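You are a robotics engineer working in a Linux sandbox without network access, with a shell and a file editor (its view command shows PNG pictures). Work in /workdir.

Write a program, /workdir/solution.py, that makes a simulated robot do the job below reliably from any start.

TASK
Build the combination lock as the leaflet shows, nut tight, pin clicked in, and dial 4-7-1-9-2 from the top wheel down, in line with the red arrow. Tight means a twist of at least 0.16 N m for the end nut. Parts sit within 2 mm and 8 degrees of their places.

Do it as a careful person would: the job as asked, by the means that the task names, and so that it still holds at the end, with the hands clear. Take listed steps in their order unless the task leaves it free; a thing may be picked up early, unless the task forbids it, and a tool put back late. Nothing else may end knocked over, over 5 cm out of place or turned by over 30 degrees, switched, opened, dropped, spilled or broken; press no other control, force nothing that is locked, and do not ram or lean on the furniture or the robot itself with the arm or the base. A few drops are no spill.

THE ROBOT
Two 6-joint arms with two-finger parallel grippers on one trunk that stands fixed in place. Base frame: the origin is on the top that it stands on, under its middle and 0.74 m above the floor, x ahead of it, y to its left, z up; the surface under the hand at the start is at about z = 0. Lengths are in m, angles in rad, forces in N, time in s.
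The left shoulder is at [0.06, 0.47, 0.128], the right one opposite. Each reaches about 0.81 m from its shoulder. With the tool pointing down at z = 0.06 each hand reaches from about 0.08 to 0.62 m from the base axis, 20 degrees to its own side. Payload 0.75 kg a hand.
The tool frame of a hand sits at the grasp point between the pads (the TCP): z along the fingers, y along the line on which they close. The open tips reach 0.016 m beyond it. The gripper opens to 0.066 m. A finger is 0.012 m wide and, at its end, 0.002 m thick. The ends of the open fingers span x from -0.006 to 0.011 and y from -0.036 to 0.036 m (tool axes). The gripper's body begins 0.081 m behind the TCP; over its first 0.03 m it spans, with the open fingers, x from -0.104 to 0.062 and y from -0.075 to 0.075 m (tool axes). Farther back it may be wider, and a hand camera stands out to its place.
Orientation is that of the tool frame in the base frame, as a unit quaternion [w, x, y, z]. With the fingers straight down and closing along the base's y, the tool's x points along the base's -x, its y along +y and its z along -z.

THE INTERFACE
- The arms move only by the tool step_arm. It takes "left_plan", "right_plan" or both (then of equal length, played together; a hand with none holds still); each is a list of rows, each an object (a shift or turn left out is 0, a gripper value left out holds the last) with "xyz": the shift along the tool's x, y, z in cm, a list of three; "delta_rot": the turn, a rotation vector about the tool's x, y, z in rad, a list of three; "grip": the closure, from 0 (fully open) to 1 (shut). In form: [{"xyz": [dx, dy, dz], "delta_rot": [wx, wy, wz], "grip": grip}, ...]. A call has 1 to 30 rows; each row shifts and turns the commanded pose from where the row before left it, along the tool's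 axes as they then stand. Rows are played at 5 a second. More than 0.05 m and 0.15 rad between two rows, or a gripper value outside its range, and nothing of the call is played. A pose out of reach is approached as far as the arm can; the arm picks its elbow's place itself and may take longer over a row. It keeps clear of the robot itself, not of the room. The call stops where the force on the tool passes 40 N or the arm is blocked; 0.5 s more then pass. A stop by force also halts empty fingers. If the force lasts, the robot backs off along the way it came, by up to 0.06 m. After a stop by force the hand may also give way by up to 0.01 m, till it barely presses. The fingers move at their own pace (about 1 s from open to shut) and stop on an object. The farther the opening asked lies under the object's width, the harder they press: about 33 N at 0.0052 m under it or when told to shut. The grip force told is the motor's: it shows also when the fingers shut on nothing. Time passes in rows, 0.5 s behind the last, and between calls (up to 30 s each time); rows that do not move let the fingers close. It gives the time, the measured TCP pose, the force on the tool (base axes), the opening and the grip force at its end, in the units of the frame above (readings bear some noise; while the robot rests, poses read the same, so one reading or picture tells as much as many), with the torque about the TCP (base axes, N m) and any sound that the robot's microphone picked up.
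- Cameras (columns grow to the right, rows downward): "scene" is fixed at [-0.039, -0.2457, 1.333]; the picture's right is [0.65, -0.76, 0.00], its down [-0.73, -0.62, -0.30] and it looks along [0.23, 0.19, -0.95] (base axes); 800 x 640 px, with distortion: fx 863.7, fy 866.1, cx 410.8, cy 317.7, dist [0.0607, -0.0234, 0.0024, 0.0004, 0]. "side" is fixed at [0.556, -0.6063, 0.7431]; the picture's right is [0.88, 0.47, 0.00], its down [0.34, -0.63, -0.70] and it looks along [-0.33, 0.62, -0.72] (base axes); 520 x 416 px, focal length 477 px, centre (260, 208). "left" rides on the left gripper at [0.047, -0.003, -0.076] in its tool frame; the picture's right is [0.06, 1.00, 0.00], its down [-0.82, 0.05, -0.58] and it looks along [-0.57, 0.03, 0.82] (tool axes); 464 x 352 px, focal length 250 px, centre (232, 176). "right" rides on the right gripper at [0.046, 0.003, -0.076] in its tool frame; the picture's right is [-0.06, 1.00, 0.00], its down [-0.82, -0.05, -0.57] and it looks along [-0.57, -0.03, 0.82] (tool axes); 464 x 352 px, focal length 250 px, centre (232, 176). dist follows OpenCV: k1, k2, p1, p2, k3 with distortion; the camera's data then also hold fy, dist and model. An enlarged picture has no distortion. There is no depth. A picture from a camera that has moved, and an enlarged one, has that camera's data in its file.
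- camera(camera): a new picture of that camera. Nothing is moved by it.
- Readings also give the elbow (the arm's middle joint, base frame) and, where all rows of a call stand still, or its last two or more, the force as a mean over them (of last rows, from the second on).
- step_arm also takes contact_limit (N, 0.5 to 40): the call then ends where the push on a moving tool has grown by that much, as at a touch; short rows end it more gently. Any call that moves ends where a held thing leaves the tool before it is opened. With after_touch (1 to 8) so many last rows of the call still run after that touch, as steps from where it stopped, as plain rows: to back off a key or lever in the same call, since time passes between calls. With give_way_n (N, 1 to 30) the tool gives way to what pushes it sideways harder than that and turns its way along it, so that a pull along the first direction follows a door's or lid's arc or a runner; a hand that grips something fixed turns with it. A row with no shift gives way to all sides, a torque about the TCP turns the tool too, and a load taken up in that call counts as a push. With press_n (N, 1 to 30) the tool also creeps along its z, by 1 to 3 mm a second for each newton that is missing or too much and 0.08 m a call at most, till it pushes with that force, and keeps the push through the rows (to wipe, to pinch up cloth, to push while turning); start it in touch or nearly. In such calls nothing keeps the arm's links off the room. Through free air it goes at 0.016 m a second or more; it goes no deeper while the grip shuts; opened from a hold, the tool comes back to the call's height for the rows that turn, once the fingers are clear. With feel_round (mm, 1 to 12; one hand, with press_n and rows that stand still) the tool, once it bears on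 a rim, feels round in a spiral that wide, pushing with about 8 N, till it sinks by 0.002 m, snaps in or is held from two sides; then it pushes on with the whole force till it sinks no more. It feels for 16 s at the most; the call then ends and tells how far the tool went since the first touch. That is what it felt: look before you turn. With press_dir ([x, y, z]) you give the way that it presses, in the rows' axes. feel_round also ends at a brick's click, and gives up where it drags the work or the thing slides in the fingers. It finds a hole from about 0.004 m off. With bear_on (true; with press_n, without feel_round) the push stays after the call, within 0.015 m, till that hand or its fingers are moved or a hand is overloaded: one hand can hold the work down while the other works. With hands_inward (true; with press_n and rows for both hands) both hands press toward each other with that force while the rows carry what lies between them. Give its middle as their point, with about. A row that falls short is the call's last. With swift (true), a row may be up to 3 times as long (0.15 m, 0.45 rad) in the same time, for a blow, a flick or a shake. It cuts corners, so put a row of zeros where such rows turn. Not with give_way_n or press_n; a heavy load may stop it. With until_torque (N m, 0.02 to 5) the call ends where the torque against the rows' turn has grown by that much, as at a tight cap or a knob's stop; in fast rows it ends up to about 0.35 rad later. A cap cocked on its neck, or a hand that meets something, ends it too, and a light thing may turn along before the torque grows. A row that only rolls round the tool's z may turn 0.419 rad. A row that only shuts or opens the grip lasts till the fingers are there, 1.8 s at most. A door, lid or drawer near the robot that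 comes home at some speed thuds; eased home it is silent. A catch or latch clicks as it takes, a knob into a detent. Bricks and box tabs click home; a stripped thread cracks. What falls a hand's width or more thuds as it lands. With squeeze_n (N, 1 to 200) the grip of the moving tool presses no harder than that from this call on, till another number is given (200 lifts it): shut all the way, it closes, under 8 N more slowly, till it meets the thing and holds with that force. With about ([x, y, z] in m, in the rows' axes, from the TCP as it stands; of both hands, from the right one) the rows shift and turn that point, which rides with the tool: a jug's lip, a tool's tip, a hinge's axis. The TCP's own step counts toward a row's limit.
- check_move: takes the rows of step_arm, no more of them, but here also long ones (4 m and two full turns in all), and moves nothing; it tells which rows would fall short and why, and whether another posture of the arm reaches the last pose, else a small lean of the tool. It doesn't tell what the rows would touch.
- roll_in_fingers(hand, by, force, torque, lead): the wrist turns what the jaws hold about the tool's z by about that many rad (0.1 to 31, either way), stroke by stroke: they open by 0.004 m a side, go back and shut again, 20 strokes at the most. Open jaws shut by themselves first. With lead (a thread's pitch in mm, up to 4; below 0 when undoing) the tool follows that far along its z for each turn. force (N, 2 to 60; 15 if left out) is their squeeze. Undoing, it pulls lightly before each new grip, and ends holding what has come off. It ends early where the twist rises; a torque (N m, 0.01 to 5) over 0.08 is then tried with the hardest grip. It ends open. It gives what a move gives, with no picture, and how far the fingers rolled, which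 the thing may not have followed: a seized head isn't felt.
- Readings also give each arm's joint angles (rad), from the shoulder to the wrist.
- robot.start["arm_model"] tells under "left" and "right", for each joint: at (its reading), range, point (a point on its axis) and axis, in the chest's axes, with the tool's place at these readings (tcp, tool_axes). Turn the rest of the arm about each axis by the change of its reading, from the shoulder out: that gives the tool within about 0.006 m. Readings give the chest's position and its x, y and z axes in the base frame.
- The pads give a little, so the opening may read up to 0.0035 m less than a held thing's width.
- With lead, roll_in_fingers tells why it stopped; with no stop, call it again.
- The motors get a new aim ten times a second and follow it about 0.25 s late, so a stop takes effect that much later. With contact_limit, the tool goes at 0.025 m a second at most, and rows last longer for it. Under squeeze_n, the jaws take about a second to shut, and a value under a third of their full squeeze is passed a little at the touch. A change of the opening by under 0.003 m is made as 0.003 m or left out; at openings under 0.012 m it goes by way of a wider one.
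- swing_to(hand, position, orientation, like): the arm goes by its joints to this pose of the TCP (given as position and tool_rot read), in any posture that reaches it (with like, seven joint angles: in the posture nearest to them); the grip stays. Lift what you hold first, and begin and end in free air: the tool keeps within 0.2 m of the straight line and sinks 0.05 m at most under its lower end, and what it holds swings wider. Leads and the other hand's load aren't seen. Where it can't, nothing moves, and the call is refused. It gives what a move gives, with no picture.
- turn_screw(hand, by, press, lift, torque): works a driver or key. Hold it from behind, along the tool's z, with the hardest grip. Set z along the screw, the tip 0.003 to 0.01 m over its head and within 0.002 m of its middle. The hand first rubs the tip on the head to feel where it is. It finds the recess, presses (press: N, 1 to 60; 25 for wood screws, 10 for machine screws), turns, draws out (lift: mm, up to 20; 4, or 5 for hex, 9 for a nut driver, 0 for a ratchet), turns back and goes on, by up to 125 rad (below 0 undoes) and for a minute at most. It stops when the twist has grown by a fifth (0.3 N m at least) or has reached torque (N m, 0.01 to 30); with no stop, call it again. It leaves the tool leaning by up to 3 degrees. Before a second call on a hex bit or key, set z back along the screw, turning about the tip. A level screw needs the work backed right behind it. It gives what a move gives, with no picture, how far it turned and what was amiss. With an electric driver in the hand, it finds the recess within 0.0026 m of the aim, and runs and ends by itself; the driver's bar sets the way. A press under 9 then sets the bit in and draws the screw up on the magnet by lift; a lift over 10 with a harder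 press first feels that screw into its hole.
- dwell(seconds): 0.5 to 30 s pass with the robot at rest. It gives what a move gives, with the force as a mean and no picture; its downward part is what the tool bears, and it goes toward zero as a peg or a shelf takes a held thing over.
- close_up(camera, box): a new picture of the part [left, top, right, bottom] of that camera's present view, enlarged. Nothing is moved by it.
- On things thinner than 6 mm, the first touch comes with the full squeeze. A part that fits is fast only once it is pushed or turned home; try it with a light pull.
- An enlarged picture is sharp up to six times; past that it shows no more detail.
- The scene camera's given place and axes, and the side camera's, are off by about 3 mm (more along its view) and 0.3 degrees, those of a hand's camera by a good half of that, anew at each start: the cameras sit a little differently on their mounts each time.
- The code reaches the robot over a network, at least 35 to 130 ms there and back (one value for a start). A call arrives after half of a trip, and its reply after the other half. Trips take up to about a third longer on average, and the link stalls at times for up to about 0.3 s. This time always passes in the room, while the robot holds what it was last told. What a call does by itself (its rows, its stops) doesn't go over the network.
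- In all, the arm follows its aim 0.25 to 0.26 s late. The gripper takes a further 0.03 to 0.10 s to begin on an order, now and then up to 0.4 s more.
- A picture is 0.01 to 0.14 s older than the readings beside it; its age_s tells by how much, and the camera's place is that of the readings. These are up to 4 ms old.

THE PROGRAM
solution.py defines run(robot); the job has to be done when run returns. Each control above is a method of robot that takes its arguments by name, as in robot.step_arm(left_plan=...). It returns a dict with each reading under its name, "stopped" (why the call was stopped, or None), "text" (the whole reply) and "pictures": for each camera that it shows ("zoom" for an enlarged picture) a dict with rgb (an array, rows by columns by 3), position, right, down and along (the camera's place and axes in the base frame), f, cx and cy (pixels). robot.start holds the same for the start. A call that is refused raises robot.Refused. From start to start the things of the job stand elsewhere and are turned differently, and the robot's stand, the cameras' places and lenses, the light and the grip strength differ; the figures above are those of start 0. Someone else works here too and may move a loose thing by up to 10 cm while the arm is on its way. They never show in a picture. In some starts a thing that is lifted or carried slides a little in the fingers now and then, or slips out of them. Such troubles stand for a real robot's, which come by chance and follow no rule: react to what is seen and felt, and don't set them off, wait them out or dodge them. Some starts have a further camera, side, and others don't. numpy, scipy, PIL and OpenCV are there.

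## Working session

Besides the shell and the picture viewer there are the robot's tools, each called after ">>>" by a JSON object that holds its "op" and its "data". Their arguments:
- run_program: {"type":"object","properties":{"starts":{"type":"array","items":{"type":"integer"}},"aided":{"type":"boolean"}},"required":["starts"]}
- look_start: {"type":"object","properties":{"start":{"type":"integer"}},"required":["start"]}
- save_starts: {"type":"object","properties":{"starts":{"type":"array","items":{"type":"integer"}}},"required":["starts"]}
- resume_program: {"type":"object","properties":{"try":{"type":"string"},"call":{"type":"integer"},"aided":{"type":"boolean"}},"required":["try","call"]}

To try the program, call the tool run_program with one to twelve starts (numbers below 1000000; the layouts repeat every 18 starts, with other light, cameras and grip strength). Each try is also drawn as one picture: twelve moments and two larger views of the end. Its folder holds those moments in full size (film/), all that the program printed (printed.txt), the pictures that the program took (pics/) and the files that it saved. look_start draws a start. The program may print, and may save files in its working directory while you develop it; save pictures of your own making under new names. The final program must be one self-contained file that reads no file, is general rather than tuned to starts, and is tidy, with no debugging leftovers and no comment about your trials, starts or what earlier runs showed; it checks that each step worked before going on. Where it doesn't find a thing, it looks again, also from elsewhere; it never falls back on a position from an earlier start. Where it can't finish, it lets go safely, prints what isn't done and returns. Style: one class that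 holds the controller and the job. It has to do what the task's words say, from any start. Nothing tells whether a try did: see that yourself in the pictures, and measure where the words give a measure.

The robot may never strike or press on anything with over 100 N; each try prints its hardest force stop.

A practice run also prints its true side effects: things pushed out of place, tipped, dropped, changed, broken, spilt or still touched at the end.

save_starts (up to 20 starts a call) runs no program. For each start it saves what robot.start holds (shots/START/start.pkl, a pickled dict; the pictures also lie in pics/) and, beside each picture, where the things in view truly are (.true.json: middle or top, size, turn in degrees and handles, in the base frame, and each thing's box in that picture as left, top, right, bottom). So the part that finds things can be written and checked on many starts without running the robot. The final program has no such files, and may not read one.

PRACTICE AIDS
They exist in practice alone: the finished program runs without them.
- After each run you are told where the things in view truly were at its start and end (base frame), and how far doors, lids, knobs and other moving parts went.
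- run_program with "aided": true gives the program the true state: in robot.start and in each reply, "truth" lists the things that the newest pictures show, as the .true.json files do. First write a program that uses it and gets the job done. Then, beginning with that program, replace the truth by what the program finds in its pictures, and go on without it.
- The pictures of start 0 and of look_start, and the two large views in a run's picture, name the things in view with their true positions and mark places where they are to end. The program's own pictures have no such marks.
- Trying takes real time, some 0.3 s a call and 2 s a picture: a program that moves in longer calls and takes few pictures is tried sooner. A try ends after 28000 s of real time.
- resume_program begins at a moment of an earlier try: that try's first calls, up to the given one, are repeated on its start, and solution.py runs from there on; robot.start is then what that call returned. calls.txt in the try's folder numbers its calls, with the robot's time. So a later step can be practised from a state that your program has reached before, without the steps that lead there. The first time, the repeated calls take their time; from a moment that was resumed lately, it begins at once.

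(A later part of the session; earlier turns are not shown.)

```bash
cd /workdir && cut -c1-200 runs/058_start239/log.txt | sed -n 170,322p; cat runs/058_start239/printed.txt | tail -3; ls runs/058_start239/film
```

```text
 833.1 c746    travel -> True z 197.7 miss [-4.3 -0.3 -2.1  0.3  0.1 -0.5] sag [ -2 -25   1  -1  -5   2] F [ 6.1 -8.5  2. ] gap 42.2
 836.3 c749    travel -> True z 195.6 miss [-1.  -3.8 -0.   1.3  0.   0.1] sag [  9  -1 -14  -4   3  15] F [ 1.7 -4.3  2.7] gap 42.2
 838.4 c752    travel -> True z 194.1 miss [ 1.1  0.7  1.5 -0.9 -0.2 -0.3] sag [ -2 -10 -10   2  -4  -1] F [-3.2  3.6 -2.9] gap 42.2
 840.3 c755    travel -> True z 193.5 miss [ 0.2 -0.3  2.2  0.  -0.3  0.5] sag [  0 -13 -14  -1  -2   9] F [-5.9  2.8 -2.7] gap 42.2
 840.3 c756    travel -> False z 193.6 miss [ 122.6 -237.5    2.     0.    -0.3  -10.4] sag [  0 -13 -14  -1  -2   9] F [-5.9  2.8 -2.7] gap 42.2
 842.7 c758        !! step_arm {'stopped': 'stopped in row 8 (left hand): the force on the tool passed its limit at 40 N (the readings are from after the stop); the commanded pose is now the measured 
 847.0 c761        !! step_arm {'stopped': 'stopped in row 11 (left hand): the force on the tool passed its limit at 43 N (the readings are from after the stop); the commanded pose is now the measured
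 852.2 c764        !! step_arm {'stopped': 'stopped in row 12 (left hand): the force on the tool passed its limit at 40 N (the readings are from after the stop); the commanded pose is now the measured
 858.2 c767        !! step_arm {'stopped': 'stopped in row 15 (left hand): the force on the tool passed its limit at 40 N (the readings are from after the stop); the commanded pose is now the measured
 864.4 c770        !! step_arm {'stopped': 'stopped in row 13 (left hand): the force on the tool passed its limit at 40 N (the readings are from after the stop); the commanded pose is now the measured
 870.6 c773        !! step_arm {'stopped': 'stopped in row 15 (left hand): the force on the tool passed its limit at 40 N (the readings are from after the stop); the commanded pose is now the measured
 873.5 c774    travel -> False z 196.1 miss [ 120.7 -124.9   -0.5    0.4    0.1   -2.2] sag [10 14 -7 -1  1  2] F [1.3 1.1 2.9] gap 42.2
 876.6 c776    travel -> True z 196.7 miss [ 0.6  1.9 -1.1  1.   1.2  0.4] sag [-48  24  -8  14  10 -45] F [ 2.6 -2.   2.7] gap 42.2
 879.3 c779    travel -> True z 191.2 miss [-0.9 -6.9  4.4  0.7 -1.5 -1.2] sag [ 15  21 -17  -8   9   0] F [-5.1  0.5 -3.8] gap 42.2
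 882.4 c782        !! step_arm {'stopped': 'stopped in row 12 (left hand): the force on the tool passed its limit at 62 N (the readings are from after the stop); the commanded pose is now the measured
 888.2 c785        !! step_arm {'stopped': 'stopped in row 14 (left hand): the force on the tool passed its limit at 63 N (the readings are from after the stop); the commanded pose is now the measured
 894.5 c788        !! step_arm {'stopped': 'stopped in row 15 (left hand): the force on the tool passed its limit at 48 N (the readings are from after the stop); the commanded pose is now the measured
 901.0 c791        !! step_arm {'stopped': 'stopped in row 15 (left hand): the force on the tool passed its limit at 45 N (the readings are from after the stop); the commanded pose is now the measured
 907.6 c794        !! step_arm {'stopped': 'stopped in row 14 (left hand): the force on the tool passed its limit at 56 N (the readings are from after the stop); the commanded pose is now the measured
 913.9 c797        !! step_arm {'stopped': 'stopped in row 15 (left hand): the force on the tool passed its limit at 49 N (the readings are from after the stop); the commanded pose is now the measured
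 916.7 c798    travel -> False z 188.8 miss [ 238.1 -129.4    6.8    1.3    0.1    2.9] sag [  9  18 -17  -2  19  16] F [ 1.2 -3.7  2.8] gap 42.2
 918.6 c800    travel -> True z 190.7 miss [-3.   2.9  4.9 -0.2 -0.8 -0.1] sag [  2  -2 -13  -1  24   9] F [-5.2  0.7 -3.1] gap 42.2
 920.5 c803        !! step_arm {'stopped': 'stopped in row 6 (left hand): the force on the tool passed its limit at 63 N (the readings are from after the stop); the commanded pose is now the measured 
 923.8 c806        !! step_arm {'stopped': 'stopped in row 8 (left hand): the force on the tool passed its limit at 60 N (the readings are from after the stop); the commanded pose is now the measured 
 928.1 c809        !! step_arm {'stopped': 'stopped in row 11 (left hand): the force on the tool passed its limit at 40 N (the readings are from after the stop); the commanded pose is now the measured
 933.0 c812        !! step_arm {'stopped': 'stopped in row 12 (left hand): the force on the tool passed its limit at 50 N (the readings are from after the stop); the commanded pose is now the measured
 938.0 c815        !! step_arm {'stopped': 'stopped in row 12 (left hand): the force on the tool passed its limit at 50 N (the readings are from after the stop); the commanded pose is now the measured
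 940.2 c816    travel -> False z 191.1 miss [115.5  -0.1   4.5  -0.3  -0.5   5.9] sag [3 0 0 2 2 2] F [1.4 1.5 3.2] gap 42.2
 940.2 c816    park left
 942.9 c818     travel -> True z 243.8 miss [-0.4  1.7  1.7  0.7  0.8  0.3] sag [ 10   5  -8 -11   9  12] F [ 1.  -1.5 -4.2] gap 42.2
 951.8 c821    travel -> True z 186.5 miss [ 6.5 -1.   9.2  1.2 -0.4 -0.7] sag [-11  -6 -14   3   3  -4] F [0.8 7.1 3. ] gap 41.5
 953.9 c824    travel -> True z 188.1 miss [-0.6  2.5  7.5  1.2 -0.2  0.3] sag [ -9 -14 -23   6   1  -7] F [-3.3 -8.7 -3.4] gap 41.5
 956.3 c827    travel -> True z 203.9 miss [ 1.8 -1.4 -8.3 -1.1 -0.3 -0.7] sag [-10  -4 -12   0  -7   0] F [0.1 6.4 2.5] gap 41.5
 958.2 c830    travel -> True z 189.3 miss [-1.4  0.4  6.3  0.7  0.   0.6] sag [-10 -12 -19   6   0  -9] F [-3.5 -5.6 -2.7] gap 41.5
 960.8 c833    travel -> True z 190.3 miss [ 0.7 -0.6  5.3  0.3 -0.2 -0.2] sag [-12 -16 -26   7   5  -8] F [-5.8 -9.4 -4.8] gap 41.5
 962.9 c836    travel -> True z 200.1 miss [-0.9 -2.9 -4.5 -0.4  0.3 -0.5] sag [-13 -17 -12   5   0  -2] F [5.7 8.2 2.5] gap 41.5
 966.1 c839    travel -> True z 199.0 miss [ 2.3  1.6 -3.4 -1.   0.3 -0.3] sag [-23  -1 -13   8  -1  -9] F [2.4 4.2 2.8] gap 41.5
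 968.2 c842    travel -> True z 192.2 miss [-3.7  2.9  3.4  0.5 -0.5  0.7] sag [ -5  -8 -15   7  -1  -1] F [-1.7 -4.6 -2.7] gap 41.5
 968.2 c843    travel -> False z 192.1 miss [234.5 243.8   3.5   0.5  -0.5  -5.7] sag [ -5  -8 -15   7  -1  -1] F [-1.7 -4.6 -2.7] gap 41.5
 970.2 c845    travel -> True z 192.5 miss [-3.   0.5  3.2  0.4 -0.2  0.2] sag [ -2 -17 -13  10   1   1] F [-5.1 -3.3 -3. ] gap 41.5
 972.5 c848        !! step_arm {'stopped': 'stopped in row 8 (right hand): the force on the tool passed its limit at 54 N (the readings are from after the stop); the commanded pose is now the measured
 976.9 c851        !! step_arm {'stopped': 'stopped in row 11 (right hand): the force on the tool passed its limit at 40 N (the readings are from after the stop); the commanded pose is now the measure
 982.1 c854        !! step_arm {'stopped': 'stopped in row 13 (right hand): the force on the tool passed its limit at 40 N (the readings are from after the stop); the commanded pose is now the measure
 988.2 c857        !! step_arm {'stopped': 'stopped in row 16 (right hand): the force on the tool passed its limit at 42 N (the readings are from after the stop); the commanded pose is now the measure
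 994.9 c860        !! step_arm {'stopped': 'stopped in row 15 (right hand): the force on the tool passed its limit at 40 N (the readings are from after the stop); the commanded pose is now the measure
1001.3 c863        !! step_arm {'stopped': 'stopped in row 16 (right hand): the force on the tool passed its limit at 40 N (the readings are from after the stop); the commanded pose is now the measure
1004.2 c864    travel -> False z 194.2 miss [118.4 123.2   1.4   0.4   0.3   2.9] sag [ 3 11 -6  2  0 -7] F [ 1.1 -0.9  2.5] gap 41.5
1007.3 c866    travel -> True z 195.7 miss [ 1.5  1.4 -0.2 -0.8  1.  -0.1] sag [-33  31  -9  13   1 -39] F [1.8 1.2 4.3] gap 41.5
1010.1 c869    travel -> True z 191.9 miss [-3.2  5.3  3.7 -0.  -1.2  0.3] sag [ 11  18 -11   4   0   1] F [-4.4 -0.5 -3.6] gap 41.5
1013.2 c872        !! step_arm {'stopped': 'stopped in row 12 (right hand): the force on the tool passed its limit at 51 N (the readings are from after the stop); the commanded pose is now the measure
1019.0 c875        !! step_arm {'stopped': 'stopped in row 14 (right hand): the force on the tool passed its limit at 67 N (the readings are from after the stop); the commanded pose is now the measure
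1025.2 c878        !! step_arm {'stopped': 'stopped in row 14 (right hand): the force on the tool passed its limit at 50 N (the readings are from after the stop); the commanded pose is now the measure
1031.5 c881        !! step_arm {'stopped': 'stopped in row 15 (right hand): the force on the tool passed its limit at 59 N (the readings are from after the stop); the commanded pose is now the measure
1037.7 c884        !! step_arm {'stopped': 'stopped in row 13 (right hand): the force on the tool passed its limit at 59 N (the readings are from after the stop); the commanded pose is now the measure
1044.0 c887        !! step_arm {'stopped': 'stopped in row 15 (right hand): the force on the tool passed its limit at 53 N (the readings are from after the stop); the commanded pose is now the measure
1046.9 c888    travel -> False z 192.2 miss [234.9 127.3   3.4  -0.6   0.3  -3.7] sag [  8  17 -10  -2  17  10] F [ 3.4 -0.5  3.4] gap 41.5
1048.8 c890    travel -> True z 190.9 miss [-0.8  0.3  4.8  0.4 -1.4 -0. ] sag [10 -1 -7 -2  9 12] F [-5.2 -0.3 -3.1] gap 41.5
1050.7 c893        !! step_arm {'stopped': 'stopped in row 6 (right hand): the force on the tool passed its limit at 66 N (the readings are from after the stop); the commanded pose is now the measured
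1054.1 c896        !! step_arm {'stopped': 'stopped in row 8 (right hand): the force on the tool passed its limit at 57 N (the readings are from after the stop); the commanded pose is now the measured
1058.5 c899        !! step_arm {'stopped': 'stopped in row 11 (right hand): the force on the tool passed its limit at 40 N (the readings are from after the stop); the commanded pose is now the measure
1063.3 c902        !! step_arm {'stopped': 'stopped in row 12 (right hand): the force on the tool passed its limit at 50 N (the readings are from after the stop); the commanded pose is now the measure
1068.5 c905        !! step_arm {'stopped': 'stopped in row 12 (right hand): the force on the tool passed its limit at 60 N (the readings are from after the stop); the commanded pose is now the measure
1070.7 c906    travel -> False z 189.5 miss [118.8   4.2   6.2   0.7  -1.3  -6.1] sag [ 4  2 -5  3  5  7] F [0.2 1.3 2.5] gap 41.5
1070.7 c906   survey -> None lock [120.5 20.0 0.0] leaflet [297.3 44.8 0.0] pin[113.3 -237.1 6.0] collar[191.6 122.8 0.0] wheel[193.9 49.8 0.0] nut[-97.0 71.6 0.0]
1070.7 c906   park right
1073.3 c908    travel -> True z 245.5 miss [-2.5 -2.7  0.  -0.8  1.   0. ] sag [  7   4  -6 -13  11  10] F [-0.6  1.  -5.1] gap 41.5
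1073.3 c908   mount left
1073.3 c908    sight_mounted left
1078.8 c910     travel -> True z 144.7 miss [ 7.  -6.4 10.8 -1.8  0.8  0.7] sag [-10  -2 -26   7   6  -3] F [ 1.1  8.  -1. ] gap 42.2
1078.8 c911     sight_lock -> [114.0 19.6 -0.2] sup 0.78/154 0.79/154 d009 res [ 0.11  0.17  0.33 -0.12 -0.07 -0.12] local [-0.12 -0.12 -0.2   0.07  0.03  0.06]
1082.0 c913     travel -> True z 156.9 miss [ 1.4  1.  -2.1  0.3  0.6  0.3] sag [-17   0 -24  14   8  -8] F [ 1.4 -8.1  1.2] gap 42.2
1082.0 c914     sight_lock -> [114.1 19.9 0.3] sup 0.76/147 0.76/147 d010 res [ 0.02 -0.23 -0.39 -0.04  0.01 -0.06] local [-0.05  0.16  0.28  0.06 -0.01  0.03]
1082.0 c914    sight_mounted -> None sup 0.10/91 0.00/111 0.25/112 0.21/113 0.14/125 0.12/134 0.08/133 0.10/145 d011 TRUE wheel@44/-154.0 hub@53/92.0 wheel@55/-49.0 wheel@66/-119.0 hub@75/-92.0 wheel@
1082.0 c914   mount -> False 
1082.0 c914   empty_hands
1082.0 c914   survey
1082.0 c914    park left 0.4500
1088.1 c916     travel -> True z 248.4 miss [-2.5 -0.6 -2.9  0.8  1.3  0.3] sag [ -1   1 -16  -5  10  10] F [4.5 2.2 2.4] gap 42.2
1088.1 c916    park right 0.4500
1088.1 c933    tiles -> (namespace(frame=array([[ 0.1 , -0.94,  0.32, -0.31],
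       scene
1088.1 c933   survey -> None lock [120.5 20.0 0.0] leaflet [297.3 44.8 0.0] pin[113.3 -237.1 6.0] collar[191.6 122.8 0.0] wheel[193.9 49.8 0.0] nut[-97.0 71.6 0.0] hub[307.0 51.1 16.7]
1088.1 c933   fetch hub
1088.1 c933    best_grasp -> None 
1088.1 c933    best_grasp -> None 
1088.1 c933   empty_hands
1088.1 c933   survey
1088.1 c933    park left 0.4500
1088.1 c933    park right 0.4500
1088.1 c950    tiles -> (namespace(frame=array([[ 0.1 , -0.94,  0.32, -0.31],
       scene
1088.1 c950   survey -> None lock [120.5 20.0 0.0] leaflet [297.3 44.8 0.0] pin[113.3 -237.1 6.0] collar[191.6 122.8 0.0] wheel[193.9 49.8 0.0] nut[-97.0 71.6 0.0] hub[307.0 51.1 16.6]
1088.1 c950   fetch hub
1088.1 c950    best_grasp -> None 
1088.1 c950    best_grasp -> None 
1088.1 c950   empty_hands
1088.1 c950   survey
1088.1 c950    park left 0.4500
1088.1 c950    park right 0.4500
1088.1 c967    tiles -> (namespace(frame=array([[ 0.1 , -0.94,  0.32, -0.31],
       scene
1088.1 c967   survey -> None lock [120.5 20.0 0.0] leaflet [297.3 44.8 0.0] pin[113.3 -237.1 6.0] collar[191.6 122.8 0.0] wheel[193.9 49.8 0.0] nut[-97.0 71.6 0.0] hub[307.2 51.2 16.3]
1088.1 c967   fetch hub
1088.1 c967    best_grasp -> None 
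1088.1 c967    best_grasp -> None 
1088.1 c967   empty_hands
1088.1 c967   survey
1088.1 c967    park left 0.4500
1088.1 c967    park right 0.4500
1088.1 c984    tiles -> (namespace(frame=array([[ 0.1 , -0.94,  0.32, -0.31],
       scene
1088.1 c984   survey -> None lock [120.5 20.0 0.0] leaflet [297.3 44.8 0.0] pin[113.3 -237.1 6.0] collar[191.6 122.8 0.0] wheel[193.9 49.8 0.0] nut[-97.0 71.6 0.0] hub[307.2 51.2 16.2]
1088.1 c984   fetch hub
1088.1 c984    best_grasp -> None 
1088.1 c984    best_grasp -> None 
1088.1 c984   empty_hands
1088.1 c984   survey
1088.1 c984    park left 0.4500
1088.1 c984    park right 0.4500
1088.1 c1001    tiles -> (namespace(frame=array([[ 0.1 , -0.94,  0.32, -0.31],
       scene
1088.1 c1001   survey -> None lock [120.5 20.0 0.0] leaflet [297.3 44.8 0.0] pin[113.3 -237.1 6.0] collar[191.6 122.8 0.0] wheel[193.9 49.8 0.0] nut[-97.0 71.6 0.0] hub[307.0 51.1 16.7]
1088.1 c1001   fetch hub
1088.1 c1001    best_grasp -> None 
1088.1 c1001    best_grasp -> None 
1088.1 c1001   empty_hands
1088.1 c1001   survey
1088.1 c1001    park left 0.4500
1088.1 c1001    park right 0.4500
1088.1 c1018    tiles -> (namespace(frame=array([[ 0.1 , -0.94,  0.32, -0.31],
       scene
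1088.1 c1018   survey -> None lock [120.5 20.0 0.0] leaflet [297.3 44.8 0.0] pin[113.3 -237.1 6.0] collar[191.6 122.8 0.0] wheel[193.9 49.8 0.0] nut[-97.0 71.6 0.0] hub[307.3 51.2 16.0]
1088.1 c1018   fetch hub
1088.1 c1018    best_grasp -> None 
1088.1 c1018    best_grasp -> None 
1088.1 c1018   empty_hands
1088.1 c1018   survey
1088.1 c1018    park left 0.4500
1088.1 c1018    park right 0.4500
1088.1 c1035    tiles -> (namespace(frame=array([[ 0.1 , -0.94,  0.32, -0.31],
       scene
1088.1 c1035   survey -> None lock [120.5 20.0 0.0] leaflet [297.3 44.8 0.0] pin[113.3 -237.1 6.0] collar[191.6 122.8 0.0] wheel[193.9 49.8 0.0] nut[-97.0 71.6 0.0] hub[307.2 51.1 16.3]
1088.1 c1035  Traceback (most recent call last):
  File "solution.py", line 2231, in run
    job.survey(); job.add_part(); print("done", STACK[job.count]); job.count += 1; job.withdraw()
                  ~~~~~~~~~~~~^^
  File "solution.py", line 2083, in g
    try: r = f(self, *a, **k)
             ~^^^^^^^^^^^^^^^
  File "solution.py", line 1847, in add_part
    raise RuntimeError("the %s does not get to its place" % kind)
RuntimeError: the hub does not get to its place

    raise RuntimeError("the %s does not get to its place" % kind)
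RuntimeError: the hub does not get to its place

00_0s.png
01_56s.png
02_103s.png
03_164s.png
04_261s.png
05_401s.png
06_648s.png
07_746s.png
08_855s.png
09_1054s.png
10_1107s.png
11_1127s.png
```

```bash
cd /workdir && cat src/20_things.py
```

```text
# ---------------------------------------------------------------- the things (sizes in mm)

FIRST_SEAT, STACK_PITCH, PIN_REST = 42.0, 11.0, 6.0
FLATS_TOP, THREAD_TOP, SPINDLE_TOP, THREAD_PITCH = 100.0, 111.0, 115.0, 1.5
STACK = ["hub", "wheel"] * 5 + ["collar", "nut", "pin"]
SEATS = [FIRST_SEAT + STACK_PITCH * (k // 2) + 2 * (k % 2) for k in range(11)] + [105.0, 67.5]
KEYED = {"hub": np.pi, "wheel": 2 * np.pi}  # parts whose turn matters, and after what turn they are alike again
ARROW = [(-20.4, -5.2, 26.1), (-20.4, 0, 40.6), (-20.4, 5.2, 26.1)]


def ring_shape(outer, top, foot, bore, bore_top):
    curves = np.vstack([circle(outer, top), circle(foot, 0.4),
                        circle(bore, bore_top, 36), circle(bore, 0.4, 36)])
    return lambda eye: (curves, [tube(bore + 0.2, outer - 0.2, 0.3, top - 0.3)])


def hub_shape(eye):
    def body(x, y, z):
        solid = tube(0, 10.6, 0.6, 10.6)(x, y, z) | tube(0, 14.6, 0.6, 1.3)(x, y, z)
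        return solid & ((abs(x) > 6.6) | (x * x + y * y > 8.6 ** 2))
    return np.vstack([circle(15, 1.4 if eye[2] > 0 else 0.2), circle(10.8, 3.0, 20), circle(10.8, 10.8, 40),
                      double_d(8.28, 6.29, 10.9, 12), double_d(8.28, 6.29, 0.55, 12)]), [body]


def nut_shape(eye):
    """The nut, which has a shoulder underneath."""
    above, below = [circle(14.5, 10), circle(14.7, 2.4)], [circle(14.7, 9.3), circle(14.2, 2.4), circle(10.2, 1.4, 36)]
    bore = [circle(5.97, 10, 36), circle(5.97, 0.8, 36)]
    return np.vstack((above if eye[2] > 0 else below) + bore), [tube(6.2, 14.2, 2.9, 9.7)]


def pin_shape(eye):
    curves = [circle(6, 75, 24), circle(9, 69.5, 32), circle(9, 48.3, 32),
              flanks(eye, 9, 49, 69, 10), flanks(eye, 3.3, 4, 46, 14)]
    return np.vstack(curves), [tube(0, 8.7, 48.3, 69.5), tube(0, 6, 69, 74.8)]


def threaded(shape, height):
    """A ring's shape where the spindle, with the ring at height on it, hides some of it."""
    spindle = [tube(0, 5.9, -height, SPINDLE_TOP - height), tube(0, 8, -height, 98 - height)]
    return lambda eye: (shape(eye)[0], shape(eye)[1] + spindle)


def plate_outline(eye, half_x=34, half_y=52, top=10.6, rounding=3.2):
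    """The outline of a plate with rounded edges."""
    edges = []
    for normal, half, along, length in ((X_AXIS, half_x, Y_AXIS, half_y), (Y_AXIS, half_y, X_AXIS, half_x)):
        for out in (normal, -normal):
            near = eye @ out / MM > half
            core = out * (half - rounding) + Z_AXIS * (rounding - 1.2 if near else top - rounding)
            ray = eye / MM - core
            rim = core + rounding * unit(out * ray[2] - Z_AXIS * (ray @ out))
            edges.append(line(rim - along * (length - 4), rim + along * (length - 4), 16))
    return np.vstack(edges)


def lock_shape(count):
    """The lock on its plate with the first count parts on it; the arrow faces -x."""
    wheels_top = FIRST_SEAT + STACK_PITCH * min(count // 2, 5) + 8 * (count > 10)
    stack_top = max(wheels_top, FIRST_SEAT + STACK_PITCH * min((count + 1) // 2, 5))

    def shape(eye):
        curves = [plate_outline(eye), rectangle(22.4, 22.4, 22.6), flanks(eye, 17, 26, wheels_top, 8)]
        curves += [line(ARROW[k - 1], ARROW[k], 6) for k in range(3)]
        solids = [block(22.1, 22.1, 0, 22.5), tube(0, 16.5, 0, wheels_top - 0.5), tube(0, 10.5, 0, stack_top),
                  lambda x, y, z: tube(0, 7.7, 0, 97.6)(x, y, z) & (abs(x) < 5.8), tube(0, 5.5, 0, 112.6)]
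        if count == 0:
            curves += [circle(16.75, 42, 32), double_d(8, 6.08, 42, 6)]
        if count < 9:
            curves += [flanks(eye, 8, stack_top + 4, 95, 12), double_d(8, 6.08, 97.75, 6)]
        if count < 12:
            curves += [flanks(eye, 5.82, 106, 112, 4), circle(5.83, 112.8, 24), circle(3.6, 113.8, 24)]
        else:
            solids += [tube(0, 14.5, 0, 114.5), tube(0, 8.7, 0, 142 if count > 12 else 0)]
        return np.vstack(curves), solids
    return shape


# width: where the fingers take it; tips: height of the fingertips over its underside;
# opening: for the grasp; leans: of the hand that mounts it
RING_LEANS = (0.0, -0.17, -0.35)
PARTS = {
    "hub": Record(shape=hub_shape, radius=15, height=11, width=21.6, tips=2.6, opening=28, leans=RING_LEANS),
    "wheel": Record(shape=ring_shape(17, 7.7, 17.08, 11.25, 7.35), radius=17, height=8.5, width=34, tips=1.2,
                    opening=46, leans=RING_LEANS),
    "collar": Record(shape=ring_shape(17, 7.65, 17, 8.26, 7.33), radius=17, height=8, width=34, tips=1.2,
                     opening=46, leans=RING_LEANS),
    "nut": Record(shape=nut_shape, radius=15, height=10, width=30, tips=2.0, opening=42, leans=(0.0,)),
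    "pin": Record(shape=pin_shape, radius=9, height=75, width=18, tips=56, opening=34,
                  leans=RING_LEANS + (-0.55, -0.75))}


def make_part(kind, frame, surveyed=True, stray=False):
    """A surveyed part has been seen from afar only; a stray one has fallen and lies in any attitude."""
    return Record(kind=kind, frame=frame, surveyed=surveyed, stray=stray)


def waist(kind, frame):
    """The middle of a part where it is widest."""
    return carry(frame, [0, 0, {"hub": 1, "pin": 60}.get(kind, PARTS[kind].height / 2) * MM])


def underside(kind, frame):
    return frame[2, 3] + (min(frame[2, 2], 0) * PARTS[kind].height - np.hypot(*frame[:2, 2]) * PARTS[kind].radius) * MM


def opening_for(part):
    return 2 * PARTS[part.kind].radius + 12 if part.stray else PARTS[part.kind].opening


# ---------------------------------------------------------------- the hand (tool axes, mm)

FULL_OPENING, TIP, PAD_X = 66.0, 15.5, 2.0
FINGERTIPS = pose([0, 0, TIP * MM])
DOWN = np.diag([-1.0, 1.0, -1.0])
FINGER_SECTIONS = [(-5, 9, 2, 16), (-8, 12, 6, 6), (-14, 15, 12, -14), (-22, 21, 20, -41), (-31, 31, 28, -60)]
HAND_BOXES = [(-35, 32, -76, 76, -102, -78), (32, 63, -12, 12, -102, -74), (-113, -35, -26, 26, -141, -100),
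              (-35, 35, -35, 35, -230, -102)]
HAND_CORNERS = MM * np.array([(63, 0, -74), (-113, 0, -100)])  # these meet the table first as it leans
STRAY_LEANS, UTMOST_LEAN = np.linspace(-0.9, 0.78, 9), -1.3


def fingers_shape(gap):
    curves = []
    for side in (1, -1):
        def at(x, out, z):
            return x, side * (gap / 2 + out), z
        curves += [line(at(7.2, 0, 15.4), at(-2.8, 0, 15.4), 8), line(at(-3.8, 0, 15.4), at(-14.7, 3.4, -25.6), 16),
                   line(at(8.2, 0.5, 15.4), at(15.4, 11.9, -15.6), 16)]
    return lambda eye: (np.vstack(curves), [])


def finger_corners(gap, side):
    return MM * np.array([(x, side * (gap / 2 + y), z) for x0, x1, thickness, z in FINGER_SECTIONS
                          for x in (x0, x1) for y in (0, thickness)])


def hand_boxes(gap):
    """The hand as boxes: rows of middle and half size (m)."""
    boxes, ends = list(HAND_BOXES), [section[3] for section in FINGER_SECTIONS[:-1]] + [-78]
    for (x0, x1, thickness, _), near, far in zip(FINGER_SECTIONS[1:], ends, ends[1:]):
        boxes += [(x0, x1, gap / 2, gap / 2 + thickness, far, near),
                  (x0, x1, -gap / 2 - thickness, -gap / 2, far, near)]
    bounds = MM * np.array(boxes, float).reshape(-1, 3, 2)
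    return bounds.mean(2), (bounds[..., 1] - bounds[..., 0]) / 2


def clearance(tool, boxes, balls):
    """Least distance between the hand's boxes and balls (rows of middle and radius)."""
    local = carry(invert(tool), balls[:, :3])
    beyond = np.maximum(abs(local[:, None] - boxes[0]) - boxes[1], 0)
    return np.min(np.linalg.norm(beyond, axis=2) - balls[:, 3:])


def hide(view, points, margin=4):
    """Marks the picture within the hull of points as not to be used."""
    hull = cv2.convexHull(np.clip(project(view, points), -2e4, 2e4).astype(np.int32))
    cv2.fillConvexPoly(view.free, hull, 0)
    cv2.polylines(view.free, [hull], True, 0, 2 * margin)


def tool_pose(point, yaw, lean, pad_x=PAD_X):
    """The tool with the middle between its fingertips at point; it leans about its y axis."""
    axes = turn([0, 0, yaw]) @ DOWN @ turn([0, lean, 0])
    return pose(point - axes @ np.array([pad_x, 0, TIP]) * MM, axes)


def righting(hold, lying):
    """The lean that brings a part held so most nearly upright, or else level, and the tilt that it leaves.

    The hand leans farther than it can at the table only for a part that would otherwise topple back."""
    needed = np.arctan2(hold[0, 2], -hold[2, 2])
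    needed -= lying * np.sign(needed) * np.pi / 2
    lean = np.clip(needed, np.clip(needed + 0.8, UTMOST_LEAN, STRAY_LEANS[0]), STRAY_LEANS[-1])
    return lean, needed - lean


def laid(held, spot, yaw):
    """A held part's pose at spot, as near the table as the hand can bring it."""
    tool = tool_pose(spot, yaw, righting(held.frame, held.kind == "pin")[0])
    frame = tool @ held.frame
    middle = carry(frame, [0, 0, PARTS[held.kind].height / 2 * MM])
    room = min(underside(held.kind, frame), carry(tool, HAND_CORNERS)[:, 2].min() - 6 * MM)
    return nudge(frame, np.r_[spot[:2] - middle[:2], -room, 0, 0, 0])


# ---------------------------------------------------------------- the arm
# Its errors: six joint offsets, three sags, a shift of its base, and a nudge of its camera.

ERROR_SPREAD = np.array([0.04] * 6 + [0.02] * 3 + [0.009, 0.009, 0.004] + [0.002] * 3 + [0.004] * 3)


def make_chain(model, chest):
    used = [k for k, (low, high) in enumerate(model["range"]) if high > low]
    points = np.array(model["point"])[used] + chest
    tool = pose(np.array(model["tcp"]) + chest, Rotation.from_matrix(np.array(model["tool_axes"]).T).as_matrix())
    return Record(used=used, home=np.array(model["at"])[used], limits=np.array(model["range"])[used],
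                  points=points, axes=unit(np.array(model["axis"])[used]), tool=tool, shoulder=points[1],
                  wrist=carry(invert(tool), points[4]),
                  reach=np.linalg.norm(points[2] - points[1]) + np.linalg.norm(points[4] - points[2]))


def forward(chain, joints, errors=None):
    """The tool's pose and its Jacobian; with errors, where the tool truly is at these readings."""
    axes, shift = np.eye(3), np.zeros(3)
    if errors is not None:
        levers = forward(chain, joints)[1][2] * [0, 1, 1, 0, 1, 0]
        joints = joints + errors[:6] + levers * np.r_[0, errors[6:8], 0, errors[8], 0]
        shift = errors[9:12]
    points, directions = np.zeros((6, 3)), np.zeros((6, 3))
    for k in range(6):
        points[k], directions[k] = axes @ chain.points[k] + shift, axes @ chain.axes[k]
        axes = axes @ turn(chain.axes[k] * (joints[k] - chain.home[k]))
        shift = points[k] - axes @ chain.points[k]
    frame = pose(shift, axes) @ chain.tool
    return frame, np.vstack([np.cross(directions, frame[:3, 3] - points).T, directions.T])


def inverse(chain, goal, joints, errors=None):
    """Joint readings near the given ones that put the tool at goal, or None."""
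    joints = np.array(joints, float)
    for _ in range(40):
        frame, jacobian = forward(chain, joints, errors)
        miss = offset(goal, frame)
        if abs(miss).max() < 1e-5:
            return joints
        step = np.linalg.solve(jacobian.T @ jacobian + 1e-6 * np.eye(6), jacobian.T @ miss)
        joints += step * min(1, 0.4 / abs(step).max())
    return None


def bearing(chain, point):
    return np.arctan2(point[1] - chain.shoulder[1], point[0] - chain.shoulder[0])


def stretch(chain, tool):
    """How much of its full length the arm needs for this pose."""
    return np.linalg.norm(carry(tool, chain.wrist) - chain.shoulder) / chain.reach


def posture(chain, goal, errors=None):
    """The joints for goal with the elbow up and the wrist unflipped, or None."""
    swing = wrap(bearing(chain, carry(goal, chain.wrist)) - bearing(chain, chain.points[4]))
    seed = np.r_[chain.home[0] + swing * chain.axes[0, 2], 0, 1.3, 0, 1.7, 0]
    local = invert(forward(chain, seed)[0]) @ goal
    seed[5] += yaw_of(local) * np.sign(chain.axes[5] @ chain.tool[:3, 2])
    joints = inverse(chain, goal, seed, errors)
    if joints is None:
        return None
    joints[5] = wrap(joints[5])
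    inside = np.all(joints > chain.limits[:, 0] + 0.12) and np.all(joints < chain.limits[:, 1] - 0.12)
    return joints if inside and abs(joints[3]) < 1.3 else None


def plan_rows(start, frames):
    rows = []
    for before, frame in zip([start] + frames, frames):
        local = invert(before) @ frame
        rows.append({"xyz": (100 * local[:3, 3]).tolist(), "delta_rot": turn_vector(local[:3, :3]).tolist()})
    return rows


def straight(start, step, pace):
    """Poses from start along a nudge, at most pace (m) apart."""
    count = int(max(1, np.ceil(np.linalg.norm(step[:3]) / pace), np.ceil(np.linalg.norm(step[3:]) / 0.12)))
    return [nudge(start, step * (k + 1) / count) for k in range(count)]


def lift(frame, height):
    return nudge(frame, np.r_[0, 0, height, 0, 0, 0])
```

View /workdir/runs/058_start239/film/08_855s.png

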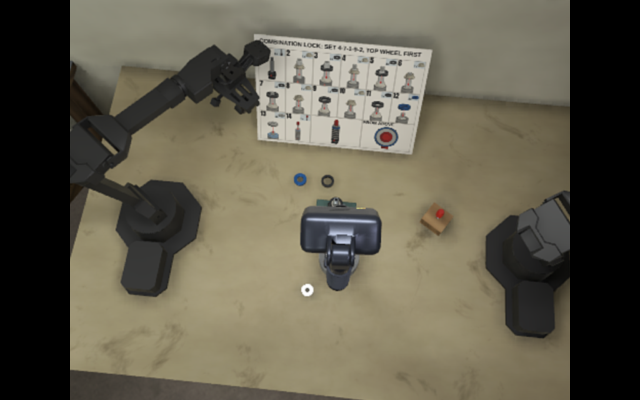

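```bash
cd /workdir && cat src/30_survey.py; grep -n "c758\|c782\|c803" runs/058_start239/log.txt | cut -c1-700; grep -n "c914" runs/058_start239/log.txt | cut -c1-500; ls shots | head -30
```

```text
# ---------------------------------------------------------------- finding things on the table

TABLE = np.array([[-0.16, -0.62], [0.72, 0.62]])
FLAT_FIT = np.array([0.01, 0.01, 0.5 * MM, 0.01, 0.01, 0.2])
LOOSE_FIT = np.array([0.01, 0.01, 0.01, 0.08, 0.08, 0.2])
STRAY_FIT = np.array([0.01, 0.01, 0.01, 0.2, 0.2, 0.2])
SEATED = 3.0
LEAFLET_DISC = np.array([30, -135, 42]) * MM


def leaflet_shape(eye):
    """The leaflet on its easel, from the middle of its foot."""
    corners = [(0, -210, 1), (0, 210, 1), (193, 210, 265), (193, -210, 265)]
    return np.vstack([line(corners[k - 1], corners[k], 30 if k else 15) for k in range(4)]), []


def stand_shape(eye):
    """The pin's stand; of its sides, the edges that face away are hidden."""
    posts = [line((x, y, 2), (x, y, 32), 4) for x in (-28, 28) for y in (-30, 30)]
    return np.vstack([rectangle(28, 30, 33.5), rectangle(28, 30, 0.5)] + posts), [block(27.7, 29.7, 0, 33.2)]


def altered(record, **changes):
    return Record(**{**vars(record), **changes})


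def crop(view, point, extent):
    """The part of a view within extent of a point."""
    half = extent / np.linalg.norm(point - view.frame[:3, 3]) * view.focal[0]
    low = np.clip(project(view, point) - half, 0, view.size - 16).astype(int)
    high = np.clip(project(view, point) + half, low + 16, view.size).astype(int)
    cut = (slice(low[1], high[1]), slice(low[0], high[0]))
    return altered(view, tone=view.tone[cut], free=view.free[cut], centre=view.centre - low, size=high - low)


def coarse(view):
    """The view with every fourth row and column only."""
    return altered(view, tone=view.tone[::4, ::4].copy(), free=view.free[::4, ::4].copy(), focal=view.focal / 4,
                   centre=view.centre / 4, size=(view.size + 3) // 4)


def from_above(view, height, cell):
    """The view laid on a level plane: its points, their colours, and which of them are seen."""
    rays = np.c_[(view.size * [[0, 0], [1, 0], [0, 1], [1, 1]] - view.centre) / view.focal, np.ones(4)]
    rays = rays @ view.frame[:3, :3].T
    corners = view.frame[:2, 3] + rays[:, :2] * (height - view.frame[2, 3]) / np.minimum(rays[:, 2:], -0.05)
    low = np.clip(corners.min(0), TABLE[0], TABLE[1] - 0.02)
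    high = np.clip(corners.max(0), low + 0.02, TABLE[1])
    xs, ys = np.arange(low[0], high[0], cell), np.arange(low[1], high[1], cell)
    grid = np.stack(np.meshgrid(xs, ys, height), -1)[:, :, 0]
    pixels = project(view, grid)
    return Record(grid=grid, tone=sample(view.tone, pixels), free=in_sight(view, pixels).astype(np.uint8))


def table_colour(view):
    plan = from_above(view, 0.0, 0.01)
    middle = (plan.free > 0) & (abs(plan.grid[..., 0] - 0.22) < 0.2) & (abs(plan.grid[..., 1]) < 0.38)
    return np.median(plan.tone[middle] if middle.sum() > 50 else view.tone.reshape(-1, 3), 0)


def tint(view, tone):
    """Red, green and blue as shares of the table's."""
    return np.moveaxis((tone / view.table) ** 2, -1, 0)


def tint_at(view, frame, curves):
    return tint(view, np.median(sample(view.tone, project(view, carry(frame, curves[:, :3]))[None]), (0, 1)))


def is_red(red, green, blue):
    return (red > 1.8 * green) & (red > 0.25)


def is_green(red, green, blue):
    return (green > 1.18 * red) & (blue < 1.35 * green) & (green > 0.3)


def has_colour(kind, red, green, blue):
    grey = (blue > 0.85 * red) & (blue < 2 * red)
    return {"hub": grey & (green > 0.58), "wheel": grey & (green < 0.7), "nut": grey & (green > 0.3),
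            "collar": blue > 2.1 * red, "pin": red > 1.4 * green}[kind]


def roundness(plan):
    """How much each cell, of one millimetre, looks like the middle of a ring."""
    field, angles = edge_field(plan, 1), np.arange(24) * np.pi / 12
    return np.max([np.mean([np.roll(field[k % 12], (-round(radius * np.sin(a)), -round(radius * np.cos(a))), (0, 1))
                            for k, a in enumerate(angles)], 0) for radius in (17, 15, 11)], 0)


def likely_spots(views, height, size, least, colour=None):
    """Places with a patch of that colour and size (mm), or else a ring, each with the view that shows it best."""
    found, spots = [], []
    for view in views:
        plan = from_above(view, height, MM)
        if colour is None:
            score = roundness(plan)
        else:
            score = cv2.GaussianBlur((colour(*tint(view, plan.tone)) * plan.free).astype(np.float32), (0, 0), size / 3)
        peaks = (score > least) & (score == cv2.dilate(score, np.ones((size, size))))
        found += list(zip(score[peaks], plan.grid[peaks]))
    for _, spot in sorted(found, key=lambda item: -item[0]):
        if all(np.linalg.norm(spot - other) > size / 2 * MM for other in spots):
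            spots.append(spot)
    return [(min(views, key=lambda view: abs(project(view, spot) / view.size - 0.5).max()), spot) for spot in spots]


def fit_flat(view, shape, foot, yaws, extent, reach):
    """Fits a thing that stands level near foot."""
    near = crop(view, foot + [0, 0, extent / 4], extent)
    start, _ = search_shape(near, shape, [upright(foot, yaw) for yaw in yaws], reach, 1)
    ray = start[:3, 3] - view.frame[:3, 3]
    start = upright(view.frame[:3, 3] + ray * (foot[2] - view.frame[2, 3]) / ray[2], yaw_of(start))
    fit = fit_shape([near], shape, start, FLAT_FIT, widths=(4, 3, 2, 2))
    fit.frame = upright(np.r_[fit.frame[:2, 3], foot[2]], yaw_of(fit.frame))
    return fit


def best_fit(fits, least):
    good = [fit for fit in fits if fit.support > least]
    return max(good, key=lambda fit: fit.support).frame if good else None


def find_lock(views):
    fits = [fit_flat(view, lock_shape(0), spot * [1, 1, 0], np.linspace(-1.5, 1.5, 31), 0.14, 0.055)
            for view, spot in likely_spots(views, 0.01, 80, 0.08, is_green)[:3]]
    return best_fit(fits, 0.5)


def find_leaflet(whole, views):
    discs = likely_spots(views, LEAFLET_DISC[2], 20, 0.3, is_red)[:3]
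    starts = [upright(spot, yaw) @ pose(-LEAFLET_DISC) for _, spot in discs for yaw in np.linspace(-0.5, 0.5, 17)]
    fits = [fit_shape([whole], leaflet_shape, start, FLAT_FIT, widths=(8, 6, 4, 3, 2)) for start in starts]
    frame = best_fit(fits, 0.42)
    return None if frame is None else upright(np.r_[frame[:2, 3], 0], yaw_of(frame))


def find_stand(views, barred):
    """The stand, found by the pin's head over it at a place that is not barred."""
    heads = [(view, spot) for view, spot in likely_spots(views, 0.07, 20, 0.15, is_red) if not barred(spot)]
    fits = [fit_flat(view, stand_shape, spot * [1, 1, 0], np.arange(24) * np.pi / 24, 0.07, 0.012)
            for view, spot in heads[:4]]
    return best_fit(fits, 0.5)


def find_rings(views, wanted, clear):
    """The rings on the table, as many of each kind as wanted lists, at places that are clear."""
    found = []
    for view, spot in likely_spots(views, 8 * MM, 25, 0.2):
        foot = spot * [1, 1, 0]
        around = tint_at(view, pose(foot), circle(27, 0))
        if not clear(foot) or not 0.45 < around[1] < 1.8 or abs(np.log(around[2] / around[0])) > 0.17:
            continue
        fits = []
        for kind, radius in (("hub", 12.8), ("wheel", 14), ("collar", 12.5), ("nut", 10)):
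            yaws = np.arange(12) * np.pi / 12 if kind == "hub" else [0]
            fit = fit_flat(view, PARTS[kind].shape, foot, yaws, 0.04, 0.009)
            if has_colour(kind, *tint_at(view, fit.frame, circle(radius, 1.5 if kind == "hub" else 8))):
                fits.append(Record(support=fit.support, **vars(make_part(kind, fit.frame))))
        found += sorted(fits, key=lambda fit: fit.support)[-1:]
    parts = []
    for part in sorted(found, key=lambda part: -part.support):
        if (part.support > 0.6 and sum(other.kind == part.kind for other in parts) < wanted.count(part.kind)
                and all(np.linalg.norm(part.frame[:3, 3] - other.frame[:3, 3]) > 0.022 for other in parts)):
            parts.append(part)
    return parts


def fit_stray(view, kind, spot, reach):
    """Fits of a part in any attitude that has its waist near spot."""
    part, near, starts = PARTS[kind], crop(view, spot, reach + (PARTS[kind].height + 20) * MM), []
    ray = spot - view.frame[:3, 3]
    shrink = max(1, round(1.3 * MM * view.focal[0] / np.linalg.norm(ray)))
    spots = [spot + share * ray for share in (-0.06, 0, 0.06) if np.linalg.norm(share * ray) < reach]

    def shape(eye):
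        curves, solids = part.shape(eye)
        return np.vstack([curves, flanks(eye, part.width / 2, 1.5, part.height - 1, 12 * (kind != "pin"))]), solids
    tilts = {"pin": [90], "hub": range(10, 180, 20)}.get(kind, range(10, 91, 20))
    for heading, tilt in itertools.product(range(0, 360, 5 if kind == "pin" else 20), tilts):
        angles = [(heading, tilt, spin) for spin in range(0, 180, 45 if kind == "hub" else 180)]
        frames = [pose(middle - waist(kind, pose(axes=axes)), axes)
                  for middle in spots for axes in Rotation.from_euler("ZYZ", angles, degrees=True).as_matrix()]
        starts.append(search_shape(near, shape, frames, reach, shrink))
    fits = [fit_shape([near], shape, start, STRAY_FIT, widths=np.linspace(3 * shrink, 2, 10))
            for start, score in sorted(starts, key=lambda start: -start[1])[:15] if score > 0.05]
    for fit in fits:
        axis = fit.frame[:3, 2]
        if abs(axis[2]) > 0.97:  # it lies on a face
            fit.frame = nudge(fit.frame, np.r_[0, 0, 0, np.cross(axis, Z_AXIS) * np.sign(axis[2])])
    return [fit for fit in fits if fit.count > 60 and fit.weakest > 16 and underside(kind, fit.frame) < 0.02]


def find_stray(views, earlier, kind, clear):
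    """A fallen part's pose, sought at clear places where something has turned up since earlier views; or None."""
    changes = []
    for view, before in zip(views, earlier):
        now = coarse(view)
        gain = np.median(now.tone / before.tone, (0, 1)).astype(np.float32)
        bare = cv2.resize(cv2.medianBlur(now.tone[3::7, 3::7].copy(), 5), now.tone.shape[1::-1])
        change = np.minimum(abs(now.tone - gain * before.tone), abs(now.tone - bare))
        changes.append(altered(now, tone=change, table=1, view=view))
    spots = likely_spots(changes, 0.012, 25, 0.35, lambda *squares: sum(squares) > 1.5)
    return best_fit([fit for change, spot in spots[:30] if clear(spot)
                     for fit in fit_stray(change.view, kind, spot, 0.015)], 0.5)


def find_mounted(view, lock, count):
    """The height (mm) at which the next part sits or hangs on the spindle, or None."""
    kind, seat, fits = STACK[count], SEATS[count], []
    around = project(view, carry(lock, circle(72, 0)[:, :3]))
    seen = in_sight(view, around)
    view.table = np.median(sample(view.tone, around[None])[0][seen | ~seen.any()], 0)
    face = {"hub": circle(13.3, 1.5), "wheel": circle(14, 8), "collar": circle(13, 8), "nut": circle(11, 10),
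            "pin": circle(3, 75)}[kind]
    for height in np.arange(seat, SPINDLE_TOP + 1, 4):
        shape = PARTS[kind].shape if kind == "pin" else threaded(PARTS[kind].shape, height)
        play = 0.7 * MM if height == seat else 2 * MM
        fit = fit_shape([view], shape, lock @ upright([0, 0, height * MM]), [play, play, 2 * MM, 0.02, 0.02, 0.3],
                        widths=(5, 4, 3, 2, 2))
        shown = unhidden(face, shape(Z_AXIS)[1], carry(invert(fit.frame), view.frame[:3, 3]))
        colours = tint(view, sample(view.tone, project(view, carry(fit.frame, face[:, :3]))[None])[0])
        fit.frame = invert(lock) @ fit.frame
        fit.support *= np.sum(has_colour(kind, *colours) & shown) > 0.7 * shown.sum()
        fit.support += 0.1 * (abs(fit.frame[2, 3] / MM - seat) < SEATED)
        fits.append(fit)
    frame = best_fit(fits, 0.6)
    return None if frame is None else frame[2, 3] / MM
175: 842.7 c758        !! step_arm {'stopped': 'stopped in row 8 (left hand): the force on the tool passed its limit at 40 N (the readings are from after the stop); the commanded pose is now the measured one', 'stopped in row 8 (left hand)': 'the force on the tool passed its limit at 40 N (the readings are from after the stop); the commanded pose is now the measured one'}
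184: 882.4 c782        !! step_arm {'stopped': 'stopped in row 12 (left hand): the force on the tool passed its limit at 62 N (the readings are from after the stop); the commanded pose is now the measured one', 'stopped in row 12 (left hand)': 'the force on the tool passed its limit at 62 N (the readings are from after the stop); the commanded pose is now the measured one'}
192: 920.5 c803        !! step_arm {'stopped': 'stopped in row 6 (left hand): the force on the tool passed its limit at 63 N (the readings are from after the stop); the commanded pose is now the measured one', 'stopped in row 6 (left hand)': 'the force on the tool passed its limit at 63 N (the readings are from after the stop); the commanded pose is now the measured one'}
241:1082.0 c914     sight_lock -> [114.1 19.9 0.3] sup 0.76/147 0.76/147 d010 res [ 0.02 -0.23 -0.39 -0.04  0.01 -0.06] local [-0.05  0.16  0.28  0.06 -0.01  0.03]
242:1082.0 c914    sight_mounted -> None sup 0.10/91 0.00/111 0.25/112 0.21/113 0.14/125 0.12/134 0.08/133 0.10/145 d011 TRUE wheel@44/-154.0 hub@53/92.0 wheel@55/-49.0 wheel@66/-119.0 hub@75/-92.0 wheel@77/31.0
243:1082.0 c914   mount -> False 
244:1082.0 c914   empty_hands
245:1082.0 c914   survey
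246:1082.0 c914    park left 0.4500
0
1
10
11
12
13
14
15
16
17
2
3
322
38
4
5
50
6
7
8
9
```

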